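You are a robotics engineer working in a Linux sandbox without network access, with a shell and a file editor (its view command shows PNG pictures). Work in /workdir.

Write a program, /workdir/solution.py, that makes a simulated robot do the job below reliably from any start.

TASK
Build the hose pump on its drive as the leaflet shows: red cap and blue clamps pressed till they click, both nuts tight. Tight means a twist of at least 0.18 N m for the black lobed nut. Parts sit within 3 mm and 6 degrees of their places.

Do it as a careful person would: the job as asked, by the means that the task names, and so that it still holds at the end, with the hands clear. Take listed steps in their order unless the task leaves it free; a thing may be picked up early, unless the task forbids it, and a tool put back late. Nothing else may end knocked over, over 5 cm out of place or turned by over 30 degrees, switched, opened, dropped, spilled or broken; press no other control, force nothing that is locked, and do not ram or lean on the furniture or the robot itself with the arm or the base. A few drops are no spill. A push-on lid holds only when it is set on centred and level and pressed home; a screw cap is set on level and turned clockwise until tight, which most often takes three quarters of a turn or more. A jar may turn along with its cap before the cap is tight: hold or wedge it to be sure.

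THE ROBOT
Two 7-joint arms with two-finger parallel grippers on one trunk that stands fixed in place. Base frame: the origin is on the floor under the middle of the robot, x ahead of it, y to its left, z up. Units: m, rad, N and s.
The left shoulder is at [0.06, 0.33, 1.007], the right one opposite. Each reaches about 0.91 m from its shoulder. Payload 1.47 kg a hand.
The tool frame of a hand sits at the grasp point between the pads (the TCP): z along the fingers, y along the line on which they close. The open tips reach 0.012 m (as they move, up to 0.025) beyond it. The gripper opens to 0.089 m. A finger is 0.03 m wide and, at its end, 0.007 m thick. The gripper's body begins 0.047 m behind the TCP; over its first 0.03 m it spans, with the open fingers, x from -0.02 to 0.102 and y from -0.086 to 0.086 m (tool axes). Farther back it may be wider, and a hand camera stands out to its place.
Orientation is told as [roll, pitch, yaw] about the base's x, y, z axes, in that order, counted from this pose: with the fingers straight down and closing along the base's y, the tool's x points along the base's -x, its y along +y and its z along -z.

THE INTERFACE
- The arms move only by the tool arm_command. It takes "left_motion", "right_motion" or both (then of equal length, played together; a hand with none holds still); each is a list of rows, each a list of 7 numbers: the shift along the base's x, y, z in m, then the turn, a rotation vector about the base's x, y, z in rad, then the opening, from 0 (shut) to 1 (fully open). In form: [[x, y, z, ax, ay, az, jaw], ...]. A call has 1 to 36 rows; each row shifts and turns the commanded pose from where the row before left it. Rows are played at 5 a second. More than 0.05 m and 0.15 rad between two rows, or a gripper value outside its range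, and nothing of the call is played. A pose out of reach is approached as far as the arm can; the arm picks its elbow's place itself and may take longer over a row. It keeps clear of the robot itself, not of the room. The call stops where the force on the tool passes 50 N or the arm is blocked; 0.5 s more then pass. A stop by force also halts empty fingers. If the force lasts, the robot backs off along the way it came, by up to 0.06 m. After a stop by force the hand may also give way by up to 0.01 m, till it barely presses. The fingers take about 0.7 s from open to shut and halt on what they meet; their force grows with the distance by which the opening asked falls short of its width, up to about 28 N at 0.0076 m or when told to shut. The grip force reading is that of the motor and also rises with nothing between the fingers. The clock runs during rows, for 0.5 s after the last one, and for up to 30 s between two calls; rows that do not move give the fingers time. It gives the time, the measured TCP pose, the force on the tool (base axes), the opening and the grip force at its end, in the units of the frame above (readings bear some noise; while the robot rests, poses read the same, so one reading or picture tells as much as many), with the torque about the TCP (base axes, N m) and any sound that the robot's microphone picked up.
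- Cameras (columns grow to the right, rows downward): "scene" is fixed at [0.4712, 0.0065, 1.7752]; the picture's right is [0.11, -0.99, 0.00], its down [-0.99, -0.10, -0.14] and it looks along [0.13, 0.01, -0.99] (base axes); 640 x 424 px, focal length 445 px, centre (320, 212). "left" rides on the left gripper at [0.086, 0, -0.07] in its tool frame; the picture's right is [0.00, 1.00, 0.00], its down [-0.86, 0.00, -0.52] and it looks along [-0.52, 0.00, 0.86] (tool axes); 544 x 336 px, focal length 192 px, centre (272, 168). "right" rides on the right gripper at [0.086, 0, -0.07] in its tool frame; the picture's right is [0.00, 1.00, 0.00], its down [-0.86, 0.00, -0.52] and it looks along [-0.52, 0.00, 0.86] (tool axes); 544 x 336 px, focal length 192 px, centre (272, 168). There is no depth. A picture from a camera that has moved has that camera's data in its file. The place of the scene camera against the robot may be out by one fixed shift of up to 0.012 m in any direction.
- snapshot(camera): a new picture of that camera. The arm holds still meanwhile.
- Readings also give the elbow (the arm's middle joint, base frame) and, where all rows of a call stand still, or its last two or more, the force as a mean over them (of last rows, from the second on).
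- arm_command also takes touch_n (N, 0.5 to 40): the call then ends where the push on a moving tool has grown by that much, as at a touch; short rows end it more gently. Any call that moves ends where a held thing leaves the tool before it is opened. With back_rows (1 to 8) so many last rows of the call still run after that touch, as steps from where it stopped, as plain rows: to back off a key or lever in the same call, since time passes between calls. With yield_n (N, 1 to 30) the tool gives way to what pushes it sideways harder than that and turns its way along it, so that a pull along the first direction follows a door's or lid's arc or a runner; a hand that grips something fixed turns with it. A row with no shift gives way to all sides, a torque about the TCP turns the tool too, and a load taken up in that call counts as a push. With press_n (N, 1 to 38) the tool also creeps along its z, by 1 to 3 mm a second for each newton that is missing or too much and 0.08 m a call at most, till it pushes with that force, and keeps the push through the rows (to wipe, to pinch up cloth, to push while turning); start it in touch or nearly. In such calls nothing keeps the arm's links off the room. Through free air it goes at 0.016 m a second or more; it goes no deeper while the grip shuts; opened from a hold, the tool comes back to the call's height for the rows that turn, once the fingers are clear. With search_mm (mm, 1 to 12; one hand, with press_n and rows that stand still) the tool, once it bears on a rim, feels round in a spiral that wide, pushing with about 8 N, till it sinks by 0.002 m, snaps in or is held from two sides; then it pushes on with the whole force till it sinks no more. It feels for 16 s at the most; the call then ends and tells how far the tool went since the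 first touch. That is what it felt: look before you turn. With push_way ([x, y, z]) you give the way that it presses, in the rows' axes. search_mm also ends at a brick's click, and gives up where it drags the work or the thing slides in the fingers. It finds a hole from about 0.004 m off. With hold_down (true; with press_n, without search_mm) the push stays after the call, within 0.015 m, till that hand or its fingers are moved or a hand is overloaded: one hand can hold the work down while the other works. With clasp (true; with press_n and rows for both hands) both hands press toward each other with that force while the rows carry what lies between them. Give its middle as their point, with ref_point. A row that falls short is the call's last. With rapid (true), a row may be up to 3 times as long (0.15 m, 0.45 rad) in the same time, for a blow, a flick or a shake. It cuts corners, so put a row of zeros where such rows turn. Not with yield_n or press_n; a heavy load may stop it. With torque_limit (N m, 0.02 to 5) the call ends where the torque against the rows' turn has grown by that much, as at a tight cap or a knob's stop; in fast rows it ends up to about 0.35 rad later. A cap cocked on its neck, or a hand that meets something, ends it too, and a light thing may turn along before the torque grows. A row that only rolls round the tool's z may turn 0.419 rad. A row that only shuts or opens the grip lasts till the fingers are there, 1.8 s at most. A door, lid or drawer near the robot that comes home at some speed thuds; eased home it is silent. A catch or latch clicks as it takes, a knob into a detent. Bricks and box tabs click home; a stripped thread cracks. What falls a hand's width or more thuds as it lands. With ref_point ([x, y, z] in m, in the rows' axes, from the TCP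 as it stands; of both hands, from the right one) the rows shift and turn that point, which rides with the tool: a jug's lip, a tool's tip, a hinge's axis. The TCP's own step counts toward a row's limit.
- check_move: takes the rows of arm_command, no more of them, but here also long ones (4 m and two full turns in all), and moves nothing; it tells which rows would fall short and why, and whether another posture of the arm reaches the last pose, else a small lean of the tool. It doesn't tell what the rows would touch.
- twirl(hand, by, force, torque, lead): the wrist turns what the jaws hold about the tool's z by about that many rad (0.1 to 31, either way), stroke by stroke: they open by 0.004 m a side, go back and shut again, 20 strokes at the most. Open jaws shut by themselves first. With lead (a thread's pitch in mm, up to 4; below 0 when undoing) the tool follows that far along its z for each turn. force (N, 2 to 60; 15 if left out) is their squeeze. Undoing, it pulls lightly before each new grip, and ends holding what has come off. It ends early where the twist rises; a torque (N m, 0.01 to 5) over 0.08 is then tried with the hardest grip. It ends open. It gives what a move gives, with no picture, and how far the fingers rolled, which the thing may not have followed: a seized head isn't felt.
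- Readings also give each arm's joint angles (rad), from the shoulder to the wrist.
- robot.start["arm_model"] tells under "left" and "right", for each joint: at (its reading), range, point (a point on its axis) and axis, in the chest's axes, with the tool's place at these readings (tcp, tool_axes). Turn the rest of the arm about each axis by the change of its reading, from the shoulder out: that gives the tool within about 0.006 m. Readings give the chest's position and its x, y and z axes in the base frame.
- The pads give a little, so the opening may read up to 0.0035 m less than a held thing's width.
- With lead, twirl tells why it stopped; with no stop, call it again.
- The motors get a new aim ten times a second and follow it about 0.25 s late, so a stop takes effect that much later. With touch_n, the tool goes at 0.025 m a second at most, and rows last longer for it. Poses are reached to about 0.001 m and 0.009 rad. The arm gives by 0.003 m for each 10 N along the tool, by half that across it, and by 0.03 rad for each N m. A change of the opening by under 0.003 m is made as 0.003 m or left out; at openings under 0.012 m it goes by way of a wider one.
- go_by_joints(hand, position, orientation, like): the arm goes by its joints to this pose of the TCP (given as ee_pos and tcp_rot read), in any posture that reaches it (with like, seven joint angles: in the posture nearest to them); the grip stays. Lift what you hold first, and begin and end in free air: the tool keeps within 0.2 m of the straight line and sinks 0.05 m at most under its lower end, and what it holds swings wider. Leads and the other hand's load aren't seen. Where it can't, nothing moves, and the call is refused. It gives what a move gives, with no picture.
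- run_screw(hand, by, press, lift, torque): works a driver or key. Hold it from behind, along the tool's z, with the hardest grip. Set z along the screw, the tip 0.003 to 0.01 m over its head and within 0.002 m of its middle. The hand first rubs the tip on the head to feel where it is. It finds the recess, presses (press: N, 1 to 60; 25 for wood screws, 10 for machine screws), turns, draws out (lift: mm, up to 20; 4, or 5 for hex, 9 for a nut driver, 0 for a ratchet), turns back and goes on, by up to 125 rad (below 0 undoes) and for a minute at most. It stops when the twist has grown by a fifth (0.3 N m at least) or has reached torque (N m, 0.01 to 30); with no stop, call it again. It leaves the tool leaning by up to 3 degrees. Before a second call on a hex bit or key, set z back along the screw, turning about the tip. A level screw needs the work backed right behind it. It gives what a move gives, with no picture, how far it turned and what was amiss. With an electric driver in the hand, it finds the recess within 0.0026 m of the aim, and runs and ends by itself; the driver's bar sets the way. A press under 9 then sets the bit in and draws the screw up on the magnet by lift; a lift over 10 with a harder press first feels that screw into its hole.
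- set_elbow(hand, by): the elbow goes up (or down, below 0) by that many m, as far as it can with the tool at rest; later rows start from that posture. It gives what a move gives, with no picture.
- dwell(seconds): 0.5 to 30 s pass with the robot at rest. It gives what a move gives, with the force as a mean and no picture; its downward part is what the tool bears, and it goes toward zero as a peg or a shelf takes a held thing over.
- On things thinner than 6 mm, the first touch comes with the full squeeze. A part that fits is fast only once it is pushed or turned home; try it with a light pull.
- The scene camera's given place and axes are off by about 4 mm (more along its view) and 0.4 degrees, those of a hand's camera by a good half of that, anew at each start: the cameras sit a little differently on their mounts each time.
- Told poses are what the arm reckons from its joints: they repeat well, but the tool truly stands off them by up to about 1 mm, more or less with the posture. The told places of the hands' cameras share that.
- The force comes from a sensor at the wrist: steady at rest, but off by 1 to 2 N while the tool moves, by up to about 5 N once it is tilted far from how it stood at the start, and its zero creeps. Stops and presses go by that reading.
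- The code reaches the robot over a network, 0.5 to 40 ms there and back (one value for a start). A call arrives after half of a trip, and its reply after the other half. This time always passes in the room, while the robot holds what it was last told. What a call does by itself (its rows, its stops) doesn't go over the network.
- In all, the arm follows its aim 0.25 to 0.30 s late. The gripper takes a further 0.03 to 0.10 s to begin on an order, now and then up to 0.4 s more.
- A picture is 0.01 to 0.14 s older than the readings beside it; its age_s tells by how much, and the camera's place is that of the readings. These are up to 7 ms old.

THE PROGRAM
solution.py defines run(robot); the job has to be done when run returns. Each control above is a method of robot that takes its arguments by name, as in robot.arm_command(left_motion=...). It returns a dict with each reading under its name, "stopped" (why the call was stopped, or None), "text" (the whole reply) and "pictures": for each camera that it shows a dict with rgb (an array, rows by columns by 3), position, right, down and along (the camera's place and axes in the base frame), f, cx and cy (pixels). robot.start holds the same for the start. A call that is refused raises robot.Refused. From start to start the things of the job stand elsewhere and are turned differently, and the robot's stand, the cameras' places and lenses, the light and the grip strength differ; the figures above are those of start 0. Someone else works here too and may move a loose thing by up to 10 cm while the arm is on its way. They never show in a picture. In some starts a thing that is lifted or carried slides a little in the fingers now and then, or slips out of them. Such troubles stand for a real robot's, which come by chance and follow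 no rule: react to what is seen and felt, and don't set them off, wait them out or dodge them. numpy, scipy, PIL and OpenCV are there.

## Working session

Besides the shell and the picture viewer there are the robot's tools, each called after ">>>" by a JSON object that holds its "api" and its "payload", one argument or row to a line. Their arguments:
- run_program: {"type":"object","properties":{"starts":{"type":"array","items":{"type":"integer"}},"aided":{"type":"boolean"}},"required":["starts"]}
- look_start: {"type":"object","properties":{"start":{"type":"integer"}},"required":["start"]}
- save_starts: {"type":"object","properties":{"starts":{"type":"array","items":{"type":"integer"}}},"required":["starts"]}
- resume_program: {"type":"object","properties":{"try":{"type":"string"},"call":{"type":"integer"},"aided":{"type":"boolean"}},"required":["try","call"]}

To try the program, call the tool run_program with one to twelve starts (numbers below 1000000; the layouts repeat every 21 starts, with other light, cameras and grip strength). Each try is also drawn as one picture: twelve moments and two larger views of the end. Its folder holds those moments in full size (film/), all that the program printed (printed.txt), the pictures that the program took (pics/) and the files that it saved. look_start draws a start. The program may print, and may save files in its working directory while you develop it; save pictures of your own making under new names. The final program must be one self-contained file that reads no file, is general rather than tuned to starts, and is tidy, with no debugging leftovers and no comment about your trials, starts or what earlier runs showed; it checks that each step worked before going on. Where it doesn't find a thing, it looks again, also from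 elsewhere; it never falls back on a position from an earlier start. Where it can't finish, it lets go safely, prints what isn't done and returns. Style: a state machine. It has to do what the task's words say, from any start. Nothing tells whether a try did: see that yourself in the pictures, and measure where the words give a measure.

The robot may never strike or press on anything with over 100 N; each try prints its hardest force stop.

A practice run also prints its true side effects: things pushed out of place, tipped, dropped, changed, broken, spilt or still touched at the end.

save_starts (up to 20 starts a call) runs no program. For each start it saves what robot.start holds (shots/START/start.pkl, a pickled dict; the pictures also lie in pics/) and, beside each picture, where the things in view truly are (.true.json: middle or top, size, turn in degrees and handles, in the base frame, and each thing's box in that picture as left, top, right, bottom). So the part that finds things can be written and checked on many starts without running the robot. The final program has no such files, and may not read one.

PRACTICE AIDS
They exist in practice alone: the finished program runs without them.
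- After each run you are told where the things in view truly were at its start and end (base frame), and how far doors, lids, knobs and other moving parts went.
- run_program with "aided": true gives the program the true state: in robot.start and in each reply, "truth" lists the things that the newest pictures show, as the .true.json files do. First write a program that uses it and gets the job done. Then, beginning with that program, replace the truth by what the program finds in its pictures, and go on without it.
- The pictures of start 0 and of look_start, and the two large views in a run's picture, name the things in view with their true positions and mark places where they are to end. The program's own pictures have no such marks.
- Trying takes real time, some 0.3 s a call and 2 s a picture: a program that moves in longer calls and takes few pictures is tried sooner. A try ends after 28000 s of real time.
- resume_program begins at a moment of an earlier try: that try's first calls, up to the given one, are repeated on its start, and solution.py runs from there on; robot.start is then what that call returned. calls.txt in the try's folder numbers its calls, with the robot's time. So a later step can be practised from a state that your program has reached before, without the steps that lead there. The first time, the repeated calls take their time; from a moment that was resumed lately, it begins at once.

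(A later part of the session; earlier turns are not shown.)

```bash
cd /workdir; cat src/a_head.py src/g_plan.py
```

```text
"""Builds the hose pump on its drive, in the leaflet's order.

The parts are found by fitting their shapes to the cameras' pictures. The left arm builds them in; what it cannot
take as it lies is first moved or stood up on the bench. Job, at the end of the file, is the state machine.
"""
import math
from collections import Counter
from contextlib import contextmanager, suppress
from functools import cached_property, lru_cache
from itertools import chain, islice, product

import cv2
import numpy as np
from scipy.ndimage import maximum_filter
from scipy.spatial import cKDTree
from scipy.spatial.transform import Rotation

MM = 1e-3
DEG = math.pi / 180
QUARTER, HALF, FULL = math.pi / 2, math.pi, 2 * math.pi
BENCH_Z = 0.74
X, Y, UP = np.eye(3)


def first(options):
    return next(filter(None, options), None)


def best_first(rated_options):
    return [option for _, option in sorted(rated_options, key=lambda pair: -pair[0])]


# ---------------------------------------------------------------- poses

def wrap(angle, period=FULL):
    return (angle + period / 2) % period - period / 2


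def turn(vector):
    return Rotation.from_rotvec(vector).as_matrix()


def length(vector):
    return np.linalg.norm(vector, axis=-1)


def unit(vector):
    return vector / (length(vector)[..., None] + 1e-12)


def bearing(vector):
    return math.atan2(vector[1], vector[0])


def heading(angle):
    return np.array([math.cos(angle), math.sin(angle), 0.0])


def at_height(xy, z):
    return np.concatenate([xy, np.broadcast_to(z, np.shape(xy)[:-1])[..., None]], -1)


class Pose:
    """A rigid frame: rotation R and origin t."""

    def __init__(self, R=np.eye(3), t=(0, 0, 0)):
        self.R = np.array(R, float)
        self.t = np.array(t, float)

    @staticmethod
    def level(x, y, z, yaw=0.0):
        return Pose(turn(UP * yaw), (x, y, z))

    def __matmul__(self, other):
        return Pose(self.R @ other.R, self.R @ other.t + self.t)

    def __call__(self, points):
        return np.asarray(points) @ self.R.T + self.t

    def inverse(self):
        return Pose(self.R.T, -self.R.T @ self.t)

    def shifted(self, shift):
        return Pose(self.R, self.t + shift)

    def turned(self, vector, about=None):
        rotation, about = turn(vector), self.t if about is None else about
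        return Pose(rotation @ self.R, about + rotation @ (self.t - about))

    def turn_to(self, other):
        return Rotation.from_matrix(other.R @ self.R.T).as_rotvec()

    @property
    def yaw(self):
        return bearing(self.R[:, 0])

    @property
    def lean(self):
        return math.acos(np.clip(self.R[2, 2], -1, 1))


def spun(pose, angle):
    """The pose turned about its own z."""
    return pose.turned(pose.R[:, 2] * angle)


# ---------------------------------------------------------------- the leaflet's steps, and how to grip for them

class Step:
    """One part and its seat, on the drive or on the rotor.

    entry: how far over its seat the part first meets what guides it.
    turns: in how many ways, turned about the upright, it fits there.
    """

    def __init__(self, kind, xy, z, entry, turns, on_rotor=False):
        self.kind, self.entry, self.on_rotor = kind, entry * MM, on_rotor
        self.rises = np.arange(0, self.entry + 4 * MM, 4 * MM)
        lie = Y_UP @ Pose(t=(0, 16.5 * MM, -6 * MM)) if kind is CLAMP else Pose()
        self.seats = [Pose.level(*np.multiply(xy, MM), z * MM, k * FULL / turns) @ lie for k in range(turns)]


STEPS = [Step(ROTOR, (0, 0), DECK + 2, 52.5, 4),
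         *(Step(ROLLER, xy, 5, 28, 24, on_rotor=True) for xy in PINS),
         Step(PLATE, (0, 0), 26, 27, 4, on_rotor=True),
         Step(CAP, (0, 0), 103, 9.5, 24),
         *(Step(CLAMP, xy, DECK, 9, 2) for xy in SOCKETS),
         Step(TRACK, (0, 0), DECK, 51.5, 1),
         Step(COVER, (0, 0), DECK + 36, 15.5, 1),
         *(Step(NUT, xy, DECK + 41, 10.5, 24) for xy in STUDS)]
PUMP = np.vstack([DRIVE.hull] + [(STEPS[0].seats[0] if step.on_rotor else Pose())(step.seats[0](step.kind.hull))
                                 for step in STEPS])
GAP_TO_TAKE, GAP_TO_LEAVE = 16 * MM, 5 * MM
ROOM_TO_TAKE, ROOM_ON_PUMP = 4 * MM, 0.8 * MM
HOVER = 0.05
TILTS, STEEP_TILTS = [0, 10, 20, 30, 38, 45], [60, 52]
RINGS = [(0.38, 0.68), (0.68, 0.78), (0.78, 1.2)]


def apart(thing, spots):
    return all(length(thing.middle - spot) > 0.018 for spot in spots)


def room_to_take(thing):
    return ROOM_ON_PUMP if thing.raised or thing.askew else ROOM_TO_TAKE


def gap_to(corners, thing):
    """How far a thing lies from the patch of bench that these points span."""
    patch = cv2.convexHull(np.float32(corners[:, :2]))
    return -cv2.pointPolygonTest(patch, tuple(map(float, thing.middle[:2])), True) - thing.kind.radius


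class Grip:
    """A way for one arm to hold a thing.

    facing, tilt: how the tool stands to the thing, as it would with the thing flat on the bench.
    tool, opening, up: the tool's pose for it, how far the fingers are open on the way there, and whence they come.
    held, seen: the thing's pose in the tool's frame, and how that appears to the hand's camera.
    """

    def __init__(self, arm, thing, pinch, facing, tilt):
        self.arm, self.kind, self.pinch, self.width = arm, thing.kind, pinch, pinch.width
        self.facing, self.tilt = facing, tilt
        self.opening = pinch.width + (GAP_TO_LEAVE if thing.raised else GAP_TO_TAKE)
        level = thing.righted()
        corner = math.copysign(15 * MM, -tilt)
        ahead = corner * max(0.0, 1 - abs(tilt) / (45 * DEG))
        if tilt > 50 * DEG and not level.upright:
            ahead = 2 * MM if level.up[2] < -0.9 or level.on_its_back else -4 * MM
        centre = level.pose(pinch.centre)
        height = level.floor + level.kind.tips if level.upright else max(level.floor + 1.5 * MM, centre[2] - 15 * MM)
        tips = tool_pose(at_height((centre + ahead * heading(facing))[:2], height), facing, tilt)
        self.held = self.seen = Pose(t=(corner, 0, tip_reach(pinch.width))) @ tips.inverse() @ level.pose
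        self.tool = self.tool_at(thing.pose)
        self.up = -self.tool.R[:, 2] if thing.askew else UP

    def renewed(self, thing):
        """The same grip on the thing as it is now known to lie."""
        across = bearing(thing.righted().pose.R @ self.pinch.axis)
        return Grip(self.arm, thing, self.pinch, self.facing + wrap(across + QUARTER - self.facing, HALF), self.tilt)

    def resembles(self, other):
        return (other.arm is self.arm and length(self.tool.t - other.tool.t) < 0.03
                and length(self.tool.turn_to(other.tool)) < 12 * DEG)

    def shut_on(self, thing, tool):
        """Notes where the thing lies in the hand once the fingers have pushed it to their middle."""
        held = tool.inverse() @ thing.pose
        centre, across = held(self.pinch.centre), held.R @ self.pinch.axis
        if self.pinch.flat:
            held = held.turned(np.cross(across, Y) * np.sign(across[1]), centre)
        self.held = held.shifted(-Y * centre[1])

    def backed_off(self, distance):
        return self.tool.shifted(self.up * distance)

    def in_hand(self, tool):
        return Thing(self.kind, tool @ self.held)

    def tool_at(self, pose):
        """The tool's pose when the held thing has this pose."""
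        return pose @ self.held.inverse()


class Plan:
    """To take a thing with a grip and bring it to a pose: on the bench, or as the seat of a step."""

    def __init__(self, thing, grip, goal, seat=None):
        self.thing, self.grip, self.goal, self.seat = thing, grip, goal, seat


class Bench:
    """What is known to stand where, and what the arms can do about it."""

    def __init__(self, left, right):
        self.left, self.arms = left, (left, right)
        self.front = self.leaflet = self.drive = None
        self.loose, self.built, self.doubted, self.failed_grips = [], {}, [], []
        self.upset, self.last_seen = set(), {}

    @contextmanager
    def attempt(self, grip):
        """Counts the grip as failed, unless what is done with it runs to its end."""
        self.failed_grips.append(grip)
        yield
        self.failed_grips.pop()

    def on_drive(self, step, pose):
        """A pose of a step's part, which is kept relative to what carries it, in the drive's frame."""
        return self.built[STEPS[0]] @ pose if step.on_rotor else pose

    def riders(self):
        return [(step.kind, self.on_drive(step, pose)) for step, pose in self.built.items()]

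    def assembly(self):
        return [self.drive] + [Thing(kind, self.drive.pose @ pose) for kind, pose in self.riders()]

    def things(self, without=None):
        things = [self.leaflet, *(self.assembly() if self.drive else ()), *self.loose]
        return [thing for thing in things if thing is not None and thing is not without]

    def solids(self, without=None):
        return [thing.solid for thing in self.things(without)]

    def points(self, without=None):
        return np.vstack([np.zeros((0, 3))] + [thing.hull for thing in self.things(without)])

    def seat(self, step, index=0):
        return self.drive.pose @ self.on_drive(step, step.seats[index])

    def square_rotor(self):
        """The rotor's pose on the drive in the middle of its play on the shaft."""
        return min(STEPS[0].seats, key=lambda seat: length(seat.turn_to(self.built[STEPS[0]])))

    def missing(self, *kinds):
        return sum(kind.count for kind in kinds) - sum(thing.kind in kinds for thing in self.things())

    def inland(self, points):
        """How far points lie behind the bench's front edge."""
        return self.front.inverse()(points)[..., 0]

    def find_setting(self, view):
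        self.front, self.leaflet = find_front(view) or self.front, find_leaflet(view) or self.leaflet

    def follow_drive(self, view, distance):
        """Whether the view shows the drive, where it was or up to some distance from there."""
        low, high = WORK_LOW, WORK_HIGH
        if self.drive:
            pose, support = fit([view], *self.drive.solid, slack(10, 10, 1, 0, 0, 4), self.solids(without=self.drive),
                                (10, 6, 4, 3, 2, 1.5, 1))
            if support > 0.4:
                self.drive.pose = Pose.level(*pose.t[:2], BENCH_Z, pose.yaw)
                return True
            low, high = np.maximum(low, pose.t[:2] - distance), np.minimum(high, pose.t[:2] + distance)
        found = find_things(view, DRIVE, low, high, [self.leaflet] if self.leaflet else [],
                            [(kind.prisms, pose) for kind, pose in self.riders()])
        if found:
            self.drive = self.drive or found[0]
            self.drive.pose = found[0].pose
        return bool(found)

    def observe(self, view, low, high, doubted=()):
        """Brings up to date what lies loose between two corners of the bench."""
        free = slack(6, 6, 0, 0, 0, 10)
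        for thing in list(self.loose):
            others, xy = self.solids(without=thing), thing.middle[:2]
            if (low < xy).all() and (xy < high).all() and not thing.askew and view.colour(thing, others)[1] > 0.8:
                seen = Thing(thing.kind, *fit([view], *thing.solid, free, others, (5, 3, 2, 1.5, 1, 1)))
                if merit([view], seen, others) > SEEN:
                    thing.pose = seen.pose
                elif view.colour(thing, others)[0] < 0.5 or thing.kind is PLATE:
                    self.forget(thing)
        for kind in filter(self.missing, PARTS):
            self.take_in(find_things(view, kind, low, high, self.things(), upset=kind in self.upset), doubted)
        for kind, base in product(PARTS, self.loose):
            if kind in self.upset and self.missing(kind) and base.kind.large and not kind.large:
                self.take_in(find_on(view, kind, base, self.things()), doubted)

    def take_in(self, found, doubted):
        """Adds things to the list, as long as some of their kind are missing."""
        for thing in found:
            on_bench = not self.front or self.inland(thing.middle) > 0.01
            if self.missing(thing.kind) and on_bench and apart(thing, doubted):
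                self.loose.append(thing)

    def search_pump(self, views, kind):
        """Looks for a small part that has fallen onto the pump: into a seat for its kind, or anywhere over the deck."""
        steps = [step for step in STEPS[:None if self.built else 1] if step.kind is kind and step not in self.built]
        guesses = [guess for step in steps for rise in step.rises
                   for guess in guesses_at(kind, self.seat(step).shifted(UP * rise))]
        deck, others = self.drive.hull[:, :2], self.solids()
        for view, floor in product(views, BENCH_Z + np.arange(DECK, 115, 8) * MM):
            found = find_things(view, kind, deck.min(0), deck.max(0), self.things(), upset=True, floor=floor, least=0.2)
            guesses += [thing.pose for thing in found]
        free = slack(4, 4, 4, 0, 0, 8)
        things = [Thing(kind, *fit(views, kind.prisms, guess, free, others, (10, 7, *WIDE))) for guess in guesses]
        taken = self.doubted + [thing.middle for thing in self.things() if thing.kind is kind]
        merits = [(merit(views, thing, others), thing) for thing in things
                  if hidden(thing.middle[None], thing.middle - UP, [self.drive.solid]) and apart(thing, taken)]
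        self.loose += best_first(pair for pair in merits if pair[0] > SEEN_ON_PUMP)[:1]

    def search_askew(self, views, kind):
        """Looks for a large part round the place where it was last known to be."""
        others = self.solids()
        thing = find_askew(views, kind, self.last_seen[kind], others)
        if merit(views, thing, others) > SEEN_ON_PUMP and evidence(views, thing, others) > 0:
            self.loose.append(thing if thing.askew else Thing(kind, kind.resting(thing.pose.R, thing.middle[:2])))

    def may_have_fallen(self, kind):
        """From now on, things of this kind are looked for wherever and however they can come to rest."""
        self.upset.add(kind)

    def forget(self, thing):
        """Takes a thing off the list; if it did not rest as such things come, the search allows for that."""
        self.loose.remove(thing)
        self.last_seen[thing.kind] = thing.middle[:2]
        if thing.pose.lean > 0.5:
            self.may_have_fallen(thing.kind)

    def doubt(self, kind):
        """Forgets the loose things of a kind, so that they are looked for anew and from elsewhere."""
        self.may_have_fallen(kind)
        for thing in [thing for thing in self.loose if thing.kind is kind]:
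            self.forget(thing)
            self.doubted.append(thing.middle)

    def check_pose(self, views, thing):
        """Sees just where a thing is, which way up it lies if it may have fallen over, and then how it is turned."""
        kind, others = thing.kind, self.solids(without=thing)

        def settle(guesses, spreads):
            kept = best_fit(views, kind, [thing.pose], lambda _: others)
            tries = [kept] + [best_fit(views, kind, [guess], lambda _: others, spreads) for guess in guesses]
            thing.pose = max(tries, key=lambda tried: evidence(views, tried, others) + (tried is kept)).pose

        shifted = [thing.pose.shifted(6 * MM * heading(k * QUARTER)) for k in range(4)]
        fallen = lies_at(kind, thing.middle[:2], thing.floor) if kind in self.upset else []
        settle(shifted + fallen, (10, 7, 5, 3, 2, 1.5, 1))
        settle(guesses_at(kind, thing.pose), (2, 1.5, 1))

    def ease(self, arm, tool, opening, points, need, rise=HOVER):
        """How comfortable a pose is for an arm, in mm of room less penalties; None if it will not do."""
        if not (arm.reaches(tool) and arm.reaches(tool.shifted(UP * rise)) and arm.spare_height(tool, opening) > 0):
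            return None
        room = arm.room(tool, opening, points)
        if room < need:
            return None
        span, _, roll, _, _ = arm.posture(tool)
        return min(room, 15 * MM) / MM - 0.4 * roll ** 2 - max(0, span - 0.62) / (4 * MM)

    def rated_grips(self, thing, arms, tilts, points, need):
        """The grips with which the thing can be taken where it lies, each with how comfortable it is."""
        R, pinches = thing.righted().pose.R, thing.kind.rim if thing.on_its_back else thing.kind.pinches
        pinches = [pinch for pinch in pinches if abs(R[2] @ pinch.axis) < 0.12]
        for tilt, arm, pinch, side in product(tilts, arms, pinches, (-1, 1)):
            grip = Grip(arm, thing, pinch, bearing(R @ pinch.axis) + side * QUARTER, tilt * DEG)
            failures, lean = sum(map(grip.resembles, self.failed_grips)), (HALF - grip.tool.lean) / DEG
            if failures < 2 and lean < 62 and arm.reaches(grip.backed_off(HOVER)):
                ease = self.ease(arm, grip.tool, grip.opening, points, need)
                if ease is not None and arm.room(grip.tool, grip.opening, thing.hull) > 1 * MM:
                    yield ease - 0.06 * (abs(tilt) + lean) - 20 * failures, grip

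    def grips(self, thing, arms, tilts, points=None):
        """The grips with which the thing can be taken among the others, the most comfortable first."""
        points = self.points(without=thing) if points is None else points
        tilts = [0] if thing.floor > BENCH_Z + 0.02 and not thing.askew else tilts
        return best_first(self.rated_grips(thing, arms, tilts, points, room_to_take(thing)))

    def hemmed_in(self, thing, drive, need):
        """Whether the pump, once it is built at this pose, would keep both hands from the thing."""
        return not any(self.rated_grips(thing, self.arms, TILTS, drive(PUMP), need))

    def building(self, thing, step):
        """A plan that takes the thing straight to its seat, if the left arm can do that."""
        points = self.points(without=thing)
        for grip in self.grips(thing, [self.left], [0]) if thing.upright else ():
            options = []
            for index in range(len(step.seats)):
                tool = grip.tool_at(self.seat(step, index))
                ease = self.ease(self.left, tool, grip.width + GAP_TO_LEAVE, points, ROOM_ON_PUMP, step.entry + 0.01)
                if ease is not None:
                    options.append((ease, index))
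            if options:
                index = max(options)[1]
                return Plan(thing, grip, self.seat(step, index), index)
        return None

    def spots(self, thing, arm, reach, ring, taken):
        """Places for the thing within this arm's reach and a ring round the left shoulder, the roomiest first."""
        xy = Chart((0.3, -0.35), (0.85, 0.6), 0.01).xy.reshape(-1, 2)
        far, radius = length(xy - self.left.shoulder[:2]), thing.kind.radius
        room, inland = taken.query(xy)[0], self.inland(at_height(xy, 0.0))
        usable = ((np.minimum(room, inland) > 0.65 * radius + 0.015) & (far > ring[0]) & (far < ring[1])
                  & (length(xy - arm.shoulder[:2]) < reach))
        worth = np.minimum(room - radius, 1.5 * (inland - radius)).clip(max=0.07) - 0.06 * length(xy - thing.middle[:2])
        for _ in range(8):
            if not usable.any():
                return
            best = xy[usable][worth[usable].argmax()]
            usable &= length(xy - best) > 0.04
            yield best

    def placings(self, thing, grip, ring, stand_up=False, keep_free=()):
        """Plans that set the thing down with this grip, as it lay or nearer to upright.

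        A large part that lies on its back is swung round till it stands on its rim and tips over by itself.
        """
        points, arm = self.points(without=thing), grip.arm
        swing = stand_up * (min(thing.lean - 45 * DEG, 110 * DEG) if thing.on_its_back else min(thing.lean, QUARTER))
        tilt = grip.tilt - swing
        if stand_up and grip.in_hand(tool_pose(grip.tool.t, 0, tilt)).lean > thing.lean - swing + 20 * DEG:
            return
        taken = cKDTree(np.vstack([points, *self.doubted, *keep_free])[:, :2])
        for xy in self.spots(thing, arm, 0.7 + 0.2 * max(tilt, 0), ring, taken):
            options = []
            for facing in np.arange(0, FULL, 30 * DEG):
                goal = thing.kind.resting(tool_pose(grip.tool.t, facing, tilt).R @ grip.held.R, xy)
                goal = goal.shifted(UP * max(0, 0.5 * MM - arm.spare_height(grip.tool_at(goal), grip.width)))
                ease = self.ease(arm, grip.tool_at(goal), grip.width + GAP_TO_TAKE, points, 8 * MM)
                hull = goal(thing.kind.hull)
                gap = min(taken.query(hull[:, :2])[0].min(), self.inland(hull).min())
                if ease is not None and gap > 0.014:
                    options.append((ease, Plan(thing, grip, goal)))
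            yield from best_first(options)

    def moves(self, thing, stand_up=False, keep_free=()):
        """Plans that take the thing to another place on the bench."""
        tried, tilts = Counter(), STEEP_TILTS if stand_up else TILTS + STEEP_TILTS
        for ring, grip in product(RINGS, self.grips(thing, self.arms, tilts)):
            tried[ring, grip.arm, grip.tilt] += 1
            if tried[ring, grip.arm, grip.tilt] < 4:
                yield from self.placings(thing, grip, ring, stand_up, keep_free)

    def route(self, thing, step, depth):
        """The first of so many moves, after which the thing can be built in, or is no longer upside down."""
        if depth == 0:
            return self.building(thing, step)
        stand_up = depth == 1 and not thing.upright
        for plan in islice(self.moves(thing, stand_up), 60):
            pose, thing.pose = thing.pose, thing.kind.resting(plan.goal.R, plan.goal(thing.kind.middle)[:2])
            follows = (stand_up and not thing.upright) or self.route(thing, step, depth - 1)
            thing.pose = pose
            if follows:
                return plan
        return None

    def plan_for(self, step):
        """What to do next for this step."""
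        if not self.within_reach(self.drive.pose, 0.69):
            return self.sliding()
        astray = [thing for thing in self.loose if thing.raised or thing.askew]
        astray += [thing for thing in self.loose if not self.built and self.hemmed_in(thing, self.drive.pose, 6 * MM)]
        things = sorted((thing for thing in self.loose if thing.kind is step.kind),
                        key=lambda thing: (not thing.upright, length(thing.middle - self.left.shoulder)))
        return first(chain((first(self.moves(thing, thing.on_its_back)) or self.freeing(thing) for thing in astray),
                           (self.route(thing, step, depth) for depth in range(3) for thing in things),
                           map(self.freeing, things)))

    def freeing(self, thing):
        """A plan that moves what keeps the hands from a thing: a part beside it, or the drive while it is bare."""
        fixed = np.vstack([other.hull for other in self.things() if other not in self.loose])
        for grip in self.grips(thing, self.arms, TILTS, fixed)[:10]:
            in_way = [other for other in self.loose if other is not thing
                      and grip.arm.room(grip.tool, grip.opening, other.hull) < ROOM_TO_TAKE]
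            plan = self.clearing(in_way, [np.linspace(grip.tool.t, grip.tool(-0.15 * UP), 6)])
            if plan:
                return plan
        if not self.built and self.hemmed_in(thing, self.drive.pose, 6 * MM):
            return self.sliding(away_from=thing)
        return None

    def clearing(self, things, keep_free):
        """A plan that moves one of these things away, if all of them can be moved."""
        plans = [first(self.moves(thing, keep_free=keep_free)) for thing in things]
        return plans[0] if plans and all(plans) else None

    def within_reach(self, drive, limit):
        """Whether the left arm, fingers down, gets over the studs, the sockets and the track's legs."""
        spots = drive(at_height(np.array(STUDS + SOCKETS + [(49, -30), (-49, -30)]) * MM, 0.0))
        return length((spots - self.left.shoulder)[:, :2]).max() < limit

    def sliding(self, away_from=None):
        """A plan that slides the drive within reach and off a thing with the least ado, or first clears its way."""
        drive, options = self.drive.pose, []
        corners = drive(at_height(DRIVE.prisms[0].loops[0], 0.0))
        gaps = {thing: gap_to(corners, thing) for thing in self.loose}
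        for xy in Chart((-0.24, -0.16), (0.01, 0.17), 0.01).xy.reshape(-1, 2):
            shift = at_height(xy, 0.0)
            if not self.within_reach(drive.shifted(shift), 0.675):
                continue
            if self.inland(corners + shift).min() < 0.015:
                continue
            lane = np.vstack([corners, corners + shift])
            in_way = [thing for thing, gap in gaps.items() if gap_to(lane, thing) < min(gap - 1 * MM, 0.015)]
            options.append((-length(shift) - 0.04 * len(in_way), (shift, in_way)))
        options = ((shift, in_way) for shift, in_way in best_first(options)
                   if not (away_from and self.hemmed_in(away_from, drive.shifted(shift), 8 * MM)))
        grip = first(self.grips(self.drive, [self.left], TILTS))
        plans = (self.clearing(in_way, [self.drive.hull + shift * share for share in (0.33, 0.67, 1)]) if in_way
                 else Plan(self.drive, grip, drive.shifted(shift)) for shift, in_way in islice(options, 40))
        return grip and first(plans)
```

```bash
cd /workdir; cat src/h_job.py
```

```text
# ---------------------------------------------------------------- the job, as a state machine

HAND_MOUNT_FREE = slack(3, 3, 3, 0.4, 0.4, 0.4)
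SCENE_MOUNT_FREE = slack(12, 12, 3, 0.1, 0.1, 0.3)
LOOKOUTS = [("left", -30), ("left", 0), ("right", 20), ("right", -5)]
MAX_TRIES = 30
STROKE = 0.05
SEATED, NUT_STARTED = 2.5 * MM, 8 * MM
SLIDES = [(0, 0), (4, 0), (9, 0), (-4, 0), (0, 9), (0, -9)]
NUT_TURN = 38.0


class Job:
    """Each state is a method that returns the next state."""

    def __init__(self, robot):
        self.robot = robot
        self.left, self.right = Arm(robot, "left"), Arm(robot, "right")
        self.bench = Bench(self.left, self.right)
        self.scene, self.scene_mount = None, Pose()
        self.plan, self.surveyed, self.unfound, self.tries = None, False, 0, 0

    def run(self, state):
        while state:
            try:
                state = state()
            except (Setback, self.robot.Refused) as setback:
                print(f"Setback: {setback}.")
                self.tries += 1
                state = self.recover if self.tries < MAX_TRIES else self.give_up

    @property
    def step(self):
        return next((step for step in STEPS if step not in self.bench.built), None)

    @property
    def seat(self):
        return self.bench.seat(self.step, self.plan.seat)

    def take_turn(self, arm):
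        (self.right if arm is self.left else self.left).park()
        return arm

    # measuring

    def look_round(self, arm, hover, opening, quarters):
        """Pictures from a pose, with the hand rolled by quarter turns and last unrolled."""
        points = self.bench.points()

        def free(pose, angle):
            return (abs(arm.twist(pose) - angle) < MAX_TWIST and arm.spare_height(spun(pose, angle), opening) > 0
                    and all(arm.room(spun(pose, angle * k / 4), opening, points) > 6 * MM for k in range(1, 5)))

        for rise in np.arange(0, 0.1, 0.02):
            pose = arm.pulled_in(hover.shifted(UP * rise))
            angles = sorted((angle for angle in (-QUARTER, QUARTER, -HALF, HALF) if free(pose, angle)),
                            key=lambda angle: (abs(angle), abs(arm.twist(pose) - angle)))[:quarters]
            if angles:
                break
        angles = sorted(angles, key=abs)[::-1] + [0.0]
        arm.opening = opening
        if arm.load:
            arm.carry(spun(pose, angles[0]), points)
        elif pose.lean > 3.1:
            arm.travel(spun(pose, angles[0]))
        else:
            arm.travel(pose)
            arm.spin(angles[0])
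        views = [arm.look()]
        for before, angle in zip(angles, angles[1:]):
            arm.spin(angle - before)
            views.append(arm.look())
        return views

    def look_down(self, arm, xy, height, quarters, twist=0.0):
        spot = at_height(xy, height)
        pose = tool_pose(spot, bearing(spot - arm.shoulder) + twist)
        return self.look_round(self.take_turn(arm), pose, JAW, quarters)

    def refine(self, arm, views, thing):
        """Fits a thing to several views. The first time, that also shows how the camera sits on this hand."""
        mount_free = FIXED if arm.calibrated or thing.askew or len(views) < 3 else HAND_MOUNT_FREE
        free = ANY_SLANT if thing.askew else slack(4, 4, 2 if mount_free is FIXED else 0.3, 0, 0, 4)
        spreads = (2, 1.5, 1, 1, 1) if arm.calibrated else (8, 6, 4, 3, 2, 1.5, 1, 1, 1)
        others = self.bench.solids(without=thing)
        pose, thing.score = fit(views, *thing.solid, free, others, spreads, mount_free=mount_free)
        thing.pose = pose if thing.askew else pose.shifted(UP * (thing.pose.t[2] - pose.t[2]))
        if mount_free is not FIXED and thing.score > SEEN:
            arm.mount, arm.calibrated = views[0].mount, True
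        return thing.score > 0.3

    def locate_drive(self, views):
        """Measures the drive, and the rotor on it, from the left hand."""
        bench = self.bench
        if not (any(bench.follow_drive(view, 0.25) for view in views[::-1])
                and self.refine(self.left, views, bench.drive)):
            raise Setback("the drive is not where it was")
        if self.step and self.step.on_rotor:
            square = bench.square_rotor()
            guesses = [bench.drive.pose @ square.turned(UP * play * DEG) for play in (-5, 0, 5)]
            rotor, _ = best_of(views, ROTOR.prisms + ROLLERS_ON_ROTOR[:len(bench.built) - 1], guesses,
                               slack(0.5, 0.5, 1.5, 0, 0, 5), [bench.drive.solid])
            rotor = bench.drive.pose.inverse() @ rotor
            bench.built[STEPS[0]] = Pose.level(*rotor.t[:2], square.t[2], rotor.yaw)

    def note_hold(self):
        """Sees how the part looks in the fingers while it still rests on the bench."""
        grip, arm = self.plan.grip, self.plan.grip.arm
        grip.seen, _ = fit([arm.own_view(arm.look())], grip.kind.prisms, grip.held, slack(1.5, 1, 1.5, 0.5, 1, 4))
        if grip.kind.large:
            up = arm.pose.R[2]
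            grip.held = grip.seen.shifted(up * (up @ (grip.held.t - grip.seen.t)))

    def check_hold(self, view):
        """Sees whether the part has slid in the fingers. Only a large part shows well enough for finer changes."""
        grip, arm = self.plan.grip, self.plan.grip.arm
        views, prisms = [arm.own_view(view)], grip.kind.prisms
        guesses = [grip.seen.shifted(-arm.pose.R[2] * down * MM).turned(Y * pitch * DEG, np.zeros(3))
                   for down, pitch in SLIDES]
        slid, slid_support = best_of(views, prisms, guesses, slack(0.7, 0.5, 3, 0.5, 4, 3))
        kept, support = fit(views, prisms, grip.seen, slack(0.7, 0.7, 0.7, 0.5, 1, 2))
        has_slid = slid_support > max(support + 0.15, SEEN)
        if has_slid or grip.kind.large:
            seen = slid if has_slid else kept
            grip.held, grip.seen = seen @ grip.seen.inverse() @ grip.held, seen

    def height(self):
        """How far the held part is over its seat."""
        return self.left.pose.t[2] - self.plan.grip.tool_at(self.seat).t[2]

    def seen_seated(self):
        """Whether a picture from between the open fingers shows the part in its seat."""
        kind, seat, views, others = self.step.kind, self.seat, [self.left.look()], self.bench.solids()
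        aside = at_height((self.plan.grip.in_hand(self.left.pose).pose.t - seat.t)[:2], 0.0)
        guesses = [seat.shifted(shift + UP * rise).turned(UP * yaw * DEG)
                   for shift, rise, yaw in product((0, aside), self.step.rises, (0, 20, 40) if kind is NUT else [0])]
        free = slack(0.7, 0.7, 3, 0.5, 0.5, 4)
        part = max((Thing(kind, *fit(views, kind.prisms, guess, free, others, WIDE)) for guess in guesses),
                   key=lambda thing: merit(views, thing, others))
        return part.score > 0.22 and part.pose.t[2] - seat.t[2] < 4 * MM

    # states: finding things

    def survey(self):
        """Clears the scene camera's view and looks for what the parts stand among."""
        bench = self.bench
        self.left.park()
        self.right.park()
        picture = self.robot.snapshot(camera="scene")["pictures"]["scene"]
        axes = Rotation.from_matrix(np.array([picture["right"], picture["down"], picture["along"]]).T).as_matrix()
        self.scene = View(picture, Pose(axes, picture["position"]), self.scene_mount)
        bench.find_setting(self.scene)
        if bench.follow_drive(self.scene, 1.0):
            return self.measure_drive
        self.scene = None
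        return self.search

    def measure_drive(self):
        """Looks at the drive from over it, and for small parts that may have fallen onto it."""
        bench, arm = self.bench, self.left
        lost = [kind for kind in PARTS if kind in bench.upset and bench.missing(kind) and not kind.large]
        views = self.look_down(arm, bench.drive.pose.t[:2], TRAVEL_Z + 0.03, 1 if arm.calibrated and not lost else 3)
        self.locate_drive(views)
        for kind in lost:
            bench.search_pump(views, kind)
        return self.retrace if self.scene else self.choose

    def retrace(self):
        """Looks for a missing large part where it was last seen, each time from a little elsewhere."""
        for kind, xy in self.bench.last_seen.items():
            if kind in PARTS and kind.large and self.bench.missing(kind):
                arm = self.left if xy[1] > -0.08 else self.right
                views = self.look_down(arm, xy + 0.02 * heading(self.tries)[:2], TRAVEL_Z + 0.03, 3, QUARTER / 2)
                self.bench.search_askew(views, kind)
        return self.take_stock

    def take_stock(self):
        """Corrects the scene camera's place by the measured drive, and finds the parts in its picture."""
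        bench, view, self.scene = self.bench, self.scene, None
        _, support = fit([view], *bench.drive.solid, FIXED, bench.solids(without=bench.drive),
                         (12, 9, 6, 4, 3, 2, 1.5, 1), mount_free=SCENE_MOUNT_FREE)
        if support > SEEN:
            self.scene_mount = view.mount
        view.mount = self.scene_mount
        bench.find_setting(view)
        bench.observe(view, WORK_LOW, WORK_HIGH, bench.doubted)
        return self.search

    def search(self):
        """Looks for whatever is missing with the hands' cameras, from several places."""
        bench = self.bench
        for name, azimuth in LOOKOUTS:
            if bench.drive and not bench.missing(*PARTS):
                break
            arm = getattr(self, name)
            xy = (arm.shoulder + 0.6 * heading(azimuth * DEG))[:2]
            for view in self.look_down(arm, xy, 0.96, 3):
                if bench.drive is None:
                    bench.follow_drive(view, 1.0)
                bench.observe(view, xy - 0.3, xy + 0.3)
        self.surveyed, self.unfound = True, bench.missing(*PARTS)
        if self.unfound:
            bench.doubted.clear()
        return self.choose

    # states: deciding

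    def choose(self):
        bench = self.bench
        self.tries += 1
        if self.tries > MAX_TRIES:
            return self.give_up
        if self.step is None:
            return self.finish
        if self.tries > MAX_TRIES // 4:
            bench.may_have_fallen(self.step.kind)
        if bench.drive is None or bench.front is None:
            raise Setback("the drive or the bench's edge is not to be seen")
        if not self.left.calibrated:
            return self.measure_drive
        if not self.surveyed or bench.missing(*PARTS) > self.unfound:
            return self.survey
        self.plan = bench.plan_for(self.step)
        if self.plan is None:
            self.tries += MAX_TRIES // 5
            bench.doubt(self.step.kind)
            raise Setback(f"no way is found to fetch the {self.step.kind.name}")
        return self.approach

    # states: taking and leaving

    def approach(self):
        """Looks at the thing from over it, and checks that the planned grip still fits."""
        plan, bench = self.plan, self.bench
        thing, grip, arm = plan.thing, plan.grip, self.take_turn(plan.grip.arm)
        opening, expected = grip.opening, Thing(thing.kind, thing.pose)
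        with bench.attempt(grip):
            views = self.look_round(arm, grip.backed_off(HOVER), opening, 1 if arm.calibrated else 2)
        if thing is bench.drive:
            self.locate_drive(views)
        else:
            nearby = expected.middle[:2] - 0.14, expected.middle[:2] + 0.14
            bench.observe(views[-1], *nearby)
            if thing in bench.loose:
                if not thing.askew:
                    bench.check_pose(views, thing)
                if not self.refine(arm, views, thing):
                    bench.forget(thing)
                    bench.observe(views[-1], *nearby)
            if thing not in bench.loose:
                bench.doubted.append(expected.middle)
                return self.choose
            thing.spin_toward(expected.pose)
        if length(thing.middle - expected.middle) > 0.015 or thing.up @ expected.up < 0.9:
            return self.choose
        plan.grip = grip = grip.renewed(thing)
        points = bench.points(without=thing)
        room = min(arm.room(grip.backed_off(rise), opening, points) for rise in np.arange(0, HOVER, 5 * MM))
        if room < room_to_take(thing) / 2 or not arm.reaches(grip.tool, strain=1):
            bench.failed_grips.append(grip)
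            return self.choose
        return self.grasp

    def grasp(self):
        thing, grip, arm = self.plan.thing, self.plan.grip, self.plan.grip.arm
        with self.bench.attempt(grip):
            arm.move(arm.pulled_in(grip.backed_off(HOVER)), grip.backed_off(HOVER - 0.01), step=0.02)
            arm.raise_elbow()
            if arm.lower([(grip.up @ (arm.pose.t - grip.tool.t), 4 * MM)], touch=6, up=grip.up):
                raise Setback(f"the fingers met something at the {thing.kind.name}")
            arm.set_jaws(0)
            if abs(arm.width - grip.width) > 3 * MM:
                arm.release(GAP_TO_TAKE)
                raise Setback(f"the fingers missed the {thing.kind.name}")
        grip.shut_on(thing, arm.pose)
        if thing is self.bench.drive:
            return self.drag
        arm.load = grip
        self.bench.loose.remove(thing)
        self.note_hold()
        return self.set_down if self.plan.seat is None else self.align

    def drag(self):
        """Slides the drive by its shaft, no farther in one stroke than the shaft stays between the pads."""
        arm, drive = self.left, self.bench.drive
        shift = at_height((self.plan.goal.t - drive.pose.t)[:2], 0.0)
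        stroke = unit(shift) * min(length(shift) + 0.012, STROKE)
        try:
            arm.move(arm.pose.shifted(stroke), step=5 * MM)
        finally:
            arm.release(GAP_TO_TAKE)
        drive.pose = drive.pose.shifted(0.7 * stroke)
        arm.move(arm.pose.shifted(UP * 0.06), step=0.02)
        return self.measure_drive

    def set_down(self):
        bench, plan = self.bench, self.plan
        thing, grip, arm, goal = plan.thing, plan.grip, plan.grip.arm, plan.goal
        arm.carry(grip.tool_at(goal).shifted(UP * CARRY_HEIGHT), bench.points())
        self.check_hold(arm.look())
        arm.move(grip.tool_at(goal).shifted(UP * CARRY_HEIGHT), step=0.01)
        arm.lower([(arm.pose.t[2] - grip.tool_at(goal).t[2] - 8 * MM, 4 * MM), (12 * MM, 1 * MM)], touch=3)
        if arm.pose.t[2] - grip.tool_at(goal).t[2] > 9 * MM:
            bench.doubted.append(goal.t)
            raise Setback(f"something lies where the {thing.kind.name} was to go")
        thing.pose = thing.kind.resting(goal.R, grip.in_hand(arm.pose).middle[:2])
        bench.loose.append(thing)
        if thing.askew:
            bench.forget(thing)
        arm.release(GAP_TO_TAKE)
        arm.move(arm.pose.shifted(UP * HOVER), step=0.02)
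        return self.choose

    # states: building

    def align(self):
        """Brings the part over its seat, measuring both on the way down."""
        bench, arm, grip, step = self.bench, self.left, self.plan.grip, self.step
        top = max(thing.hull[:, 2].max() for thing in bench.assembly())
        rise = top + 8 * MM - Thing(step.kind, self.seat).floor
        views = self.look_round(arm, grip.tool_at(self.seat).shifted(UP * rise), 0, 1)
        self.locate_drive(views)
        self.check_hold(views[-1])
        if not arm.reaches(grip.tool_at(self.seat), strain=1):
            raise Setback(f"the seat of the {step.kind.name} is out of reach")
        arm.move(grip.tool_at(self.seat).shifted(UP * self.height()), step=0.015)
        if arm.lower([(self.height() - step.entry - 6 * MM, 4 * MM)], touch=6):
            raise Setback(f"something is in the way to the seat of the {step.kind.name}")
        for _ in range(2):
            arm.move(grip.tool_at(self.seat).shifted(UP * (step.entry + 5 * MM)), step=0.015)
            views.append(arm.look())
            self.locate_drive(views)
            self.check_hold(views[-1])
        arm.move(grip.tool_at(self.seat).shifted(UP * (step.entry + 4 * MM)))
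        return self.insert

    def insert(self):
        """Lowers the part till it touches; where that is too early, feels round for the way in."""
        arm, step = self.left, self.step
        arm.clicked = False
        legs = [(self.height() - step.entry + 4 * MM, 1 * MM), (step.entry - 7 * MM, 3 * MM), (6 * MM, 1 * MM)]
        arm.lower(legs, touch=5)
        if self.height() > (NUT_STARTED if step.kind is NUT else SEATED):
            arm.feel_in()
        if step.kind is NUT:
            return self.start_nut
        if self.height() > SEATED:
            arm.lower([(self.height() + 2 * MM, 2 * MM)], touch=8)
        if self.height() > 2 * SEATED:
            return self.withdraw
        if step.kind is PLATE:
            self.bench.built[STEPS[0]] = self.bench.square_rotor()
            arm.spin(wrap(arm.pose.yaw - self.plan.grip.tool_at(self.seat).yaw))
        arm.release(GAP_TO_LEAVE)
        if step.kind in (CAP, CLAMP):
            return self.press
        if self.seen_seated():
            return self.leave
        arm.take_again(self.plan.grip)
        return self.withdraw

    def withdraw(self):
        """Lifts a part that did not go in; it is set down and taken anew."""
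        self.left.move(self.left.pose.shifted(UP * (self.step.entry + 0.015 - self.height())), step=GENTLE)
        raise Setback(f"the {self.step.kind.name} did not go into its seat")

    def press(self):
        """Makes a part click home. With no click it is taken again, and withdrawn unless it holds."""
        arm, grip = self.left, self.plan.grip
        left_at = arm.pose
        if arm.clicked or arm.press_home(Thing(self.step.kind, self.seat), grip.tool_at(self.seat).R):
            return self.leave
        clear = arm.pose.shifted(UP * 0.015)
        arm.move(clear, Pose(left_at.R, at_height(left_at.t[:2], clear.t[2])), step=GENTLE)
        arm.set_jaws(grip.width + GAP_TO_LEAVE)
        arm.lower([(arm.pose.t[2] - left_at.t[2], 3 * MM)], touch=6)
        arm.take_again(grip)
        if not arm.held_fast():
            return self.withdraw
        arm.release(GAP_TO_LEAVE)
        return self.leave

    def start_nut(self):
        """Turns the nut onto the thread. The fingers stay shut till a light pull shows that it has caught."""
        arm = self.left
        for _ in range(3):
            arm.spin(0.6)
            if arm.held_fast():
                return self.tighten
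            arm.spin(-0.6)
            arm.lower([(self.height() - 4 * MM, 1 * MM)], touch=5)
            arm.feel_in()
        return self.withdraw

    def tighten(self):
        """Runs the nut down its stud till the twist rises; asks for less twist if the pads slip on it."""
        arm, rolled, torque = self.left, 0.0, 0.26
        arm.load = None
        for _ in range(7):
            turned, stopped = arm.twirl(max(NUT_TURN + 6 - rolled, 5), torque)
            rolled += turned
            if arm.width < self.plan.grip.width / 2:
                raise Setback("the nut is no longer between the fingers")
            if stopped:
                if "torque asked" in stopped and (abs(rolled - NUT_TURN) < 4 or self.seen_seated()):
                    return self.leave
                break
            if rolled > NUT_TURN + 5:
                torque = max(torque - 0.03, 0.2)
        return self.unscrew

    def unscrew(self):
        """Takes off a nut that did not come tight on the cover."""
        arm, grip = self.left, self.plan.grip
        for _ in range(4):
            arm.twirl(-31, 0.4)
            if arm.width < grip.width + 3 * MM:
                arm.take_again(grip)
                return self.withdraw
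        return self.give_up

    def leave(self):
        bench, arm, step = self.bench, self.left, self.step
        bench.built[step] = step.seats[self.plan.seat]
        bench.failed_grips.clear()
        self.tries = 0
        arm.move(arm.pose.shifted(UP * 0.06), step=GENTLE)
        return self.press_again if arm.popped and step.kind in (CAP, CLAMP, TRACK) else self.choose

    def press_again(self):
        """Something was heard to come unclipped: presses the clipped parts again, and sees that they are there."""
        bench, arm = self.bench, self.left
        arm.clicked = arm.popped = False
        for step in [step for step in bench.built if step.kind in (CAP, CLAMP)]:
            part = Thing(step.kind, bench.drive.pose @ bench.built[step])
            clicked = arm.press_home(part, arm.pose.R)
            arm.move(arm.overhead(arm.pose).shifted(UP * 0.01), step=GENTLE)
            if clicked:
                break
            colour, share = arm.look().colour(part)
            if share > 0.2 and colour < 0.3:
                del bench.built[step]
                bench.may_have_fallen(step.kind)
        return self.choose

    # states: troubles and the end

    def recover(self):
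        """Gets the hands clear, sets down what they hold, and looks at everything again."""
        self.surveyed = False
        if self.plan:
            grip = self.plan.grip
            self.bench.may_have_fallen(grip.kind)
            self.bench.last_seen[grip.kind] = grip.in_hand(grip.arm.pose).middle[:2]
        for arm in (self.left, self.right):
            if not arm.parked:
                arm.move(arm.overhead(arm.pose), step=0.02)
            if arm.load:
                self.plan = first(first(self.bench.placings(self.plan.thing, arm.load, ring)) for ring in RINGS)
                if self.plan is None:
                    raise Setback("there is no room to set the part down")
                return self.set_down
        self.plan = None
        return self.survey

    def give_up(self):
        with suppress(Setback, self.robot.Refused):
            if self.recover() == self.set_down:
                self.set_down()
        with suppress(Setback, self.robot.Refused):
            self.finish()
        print("Not done:", ", ".join(step.kind.name for step in STEPS if step not in self.bench.built))

    def finish(self):
        self.left.park()
        self.right.park()


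def run(robot):
    job = Job(robot)
    job.run(job.survey)
```

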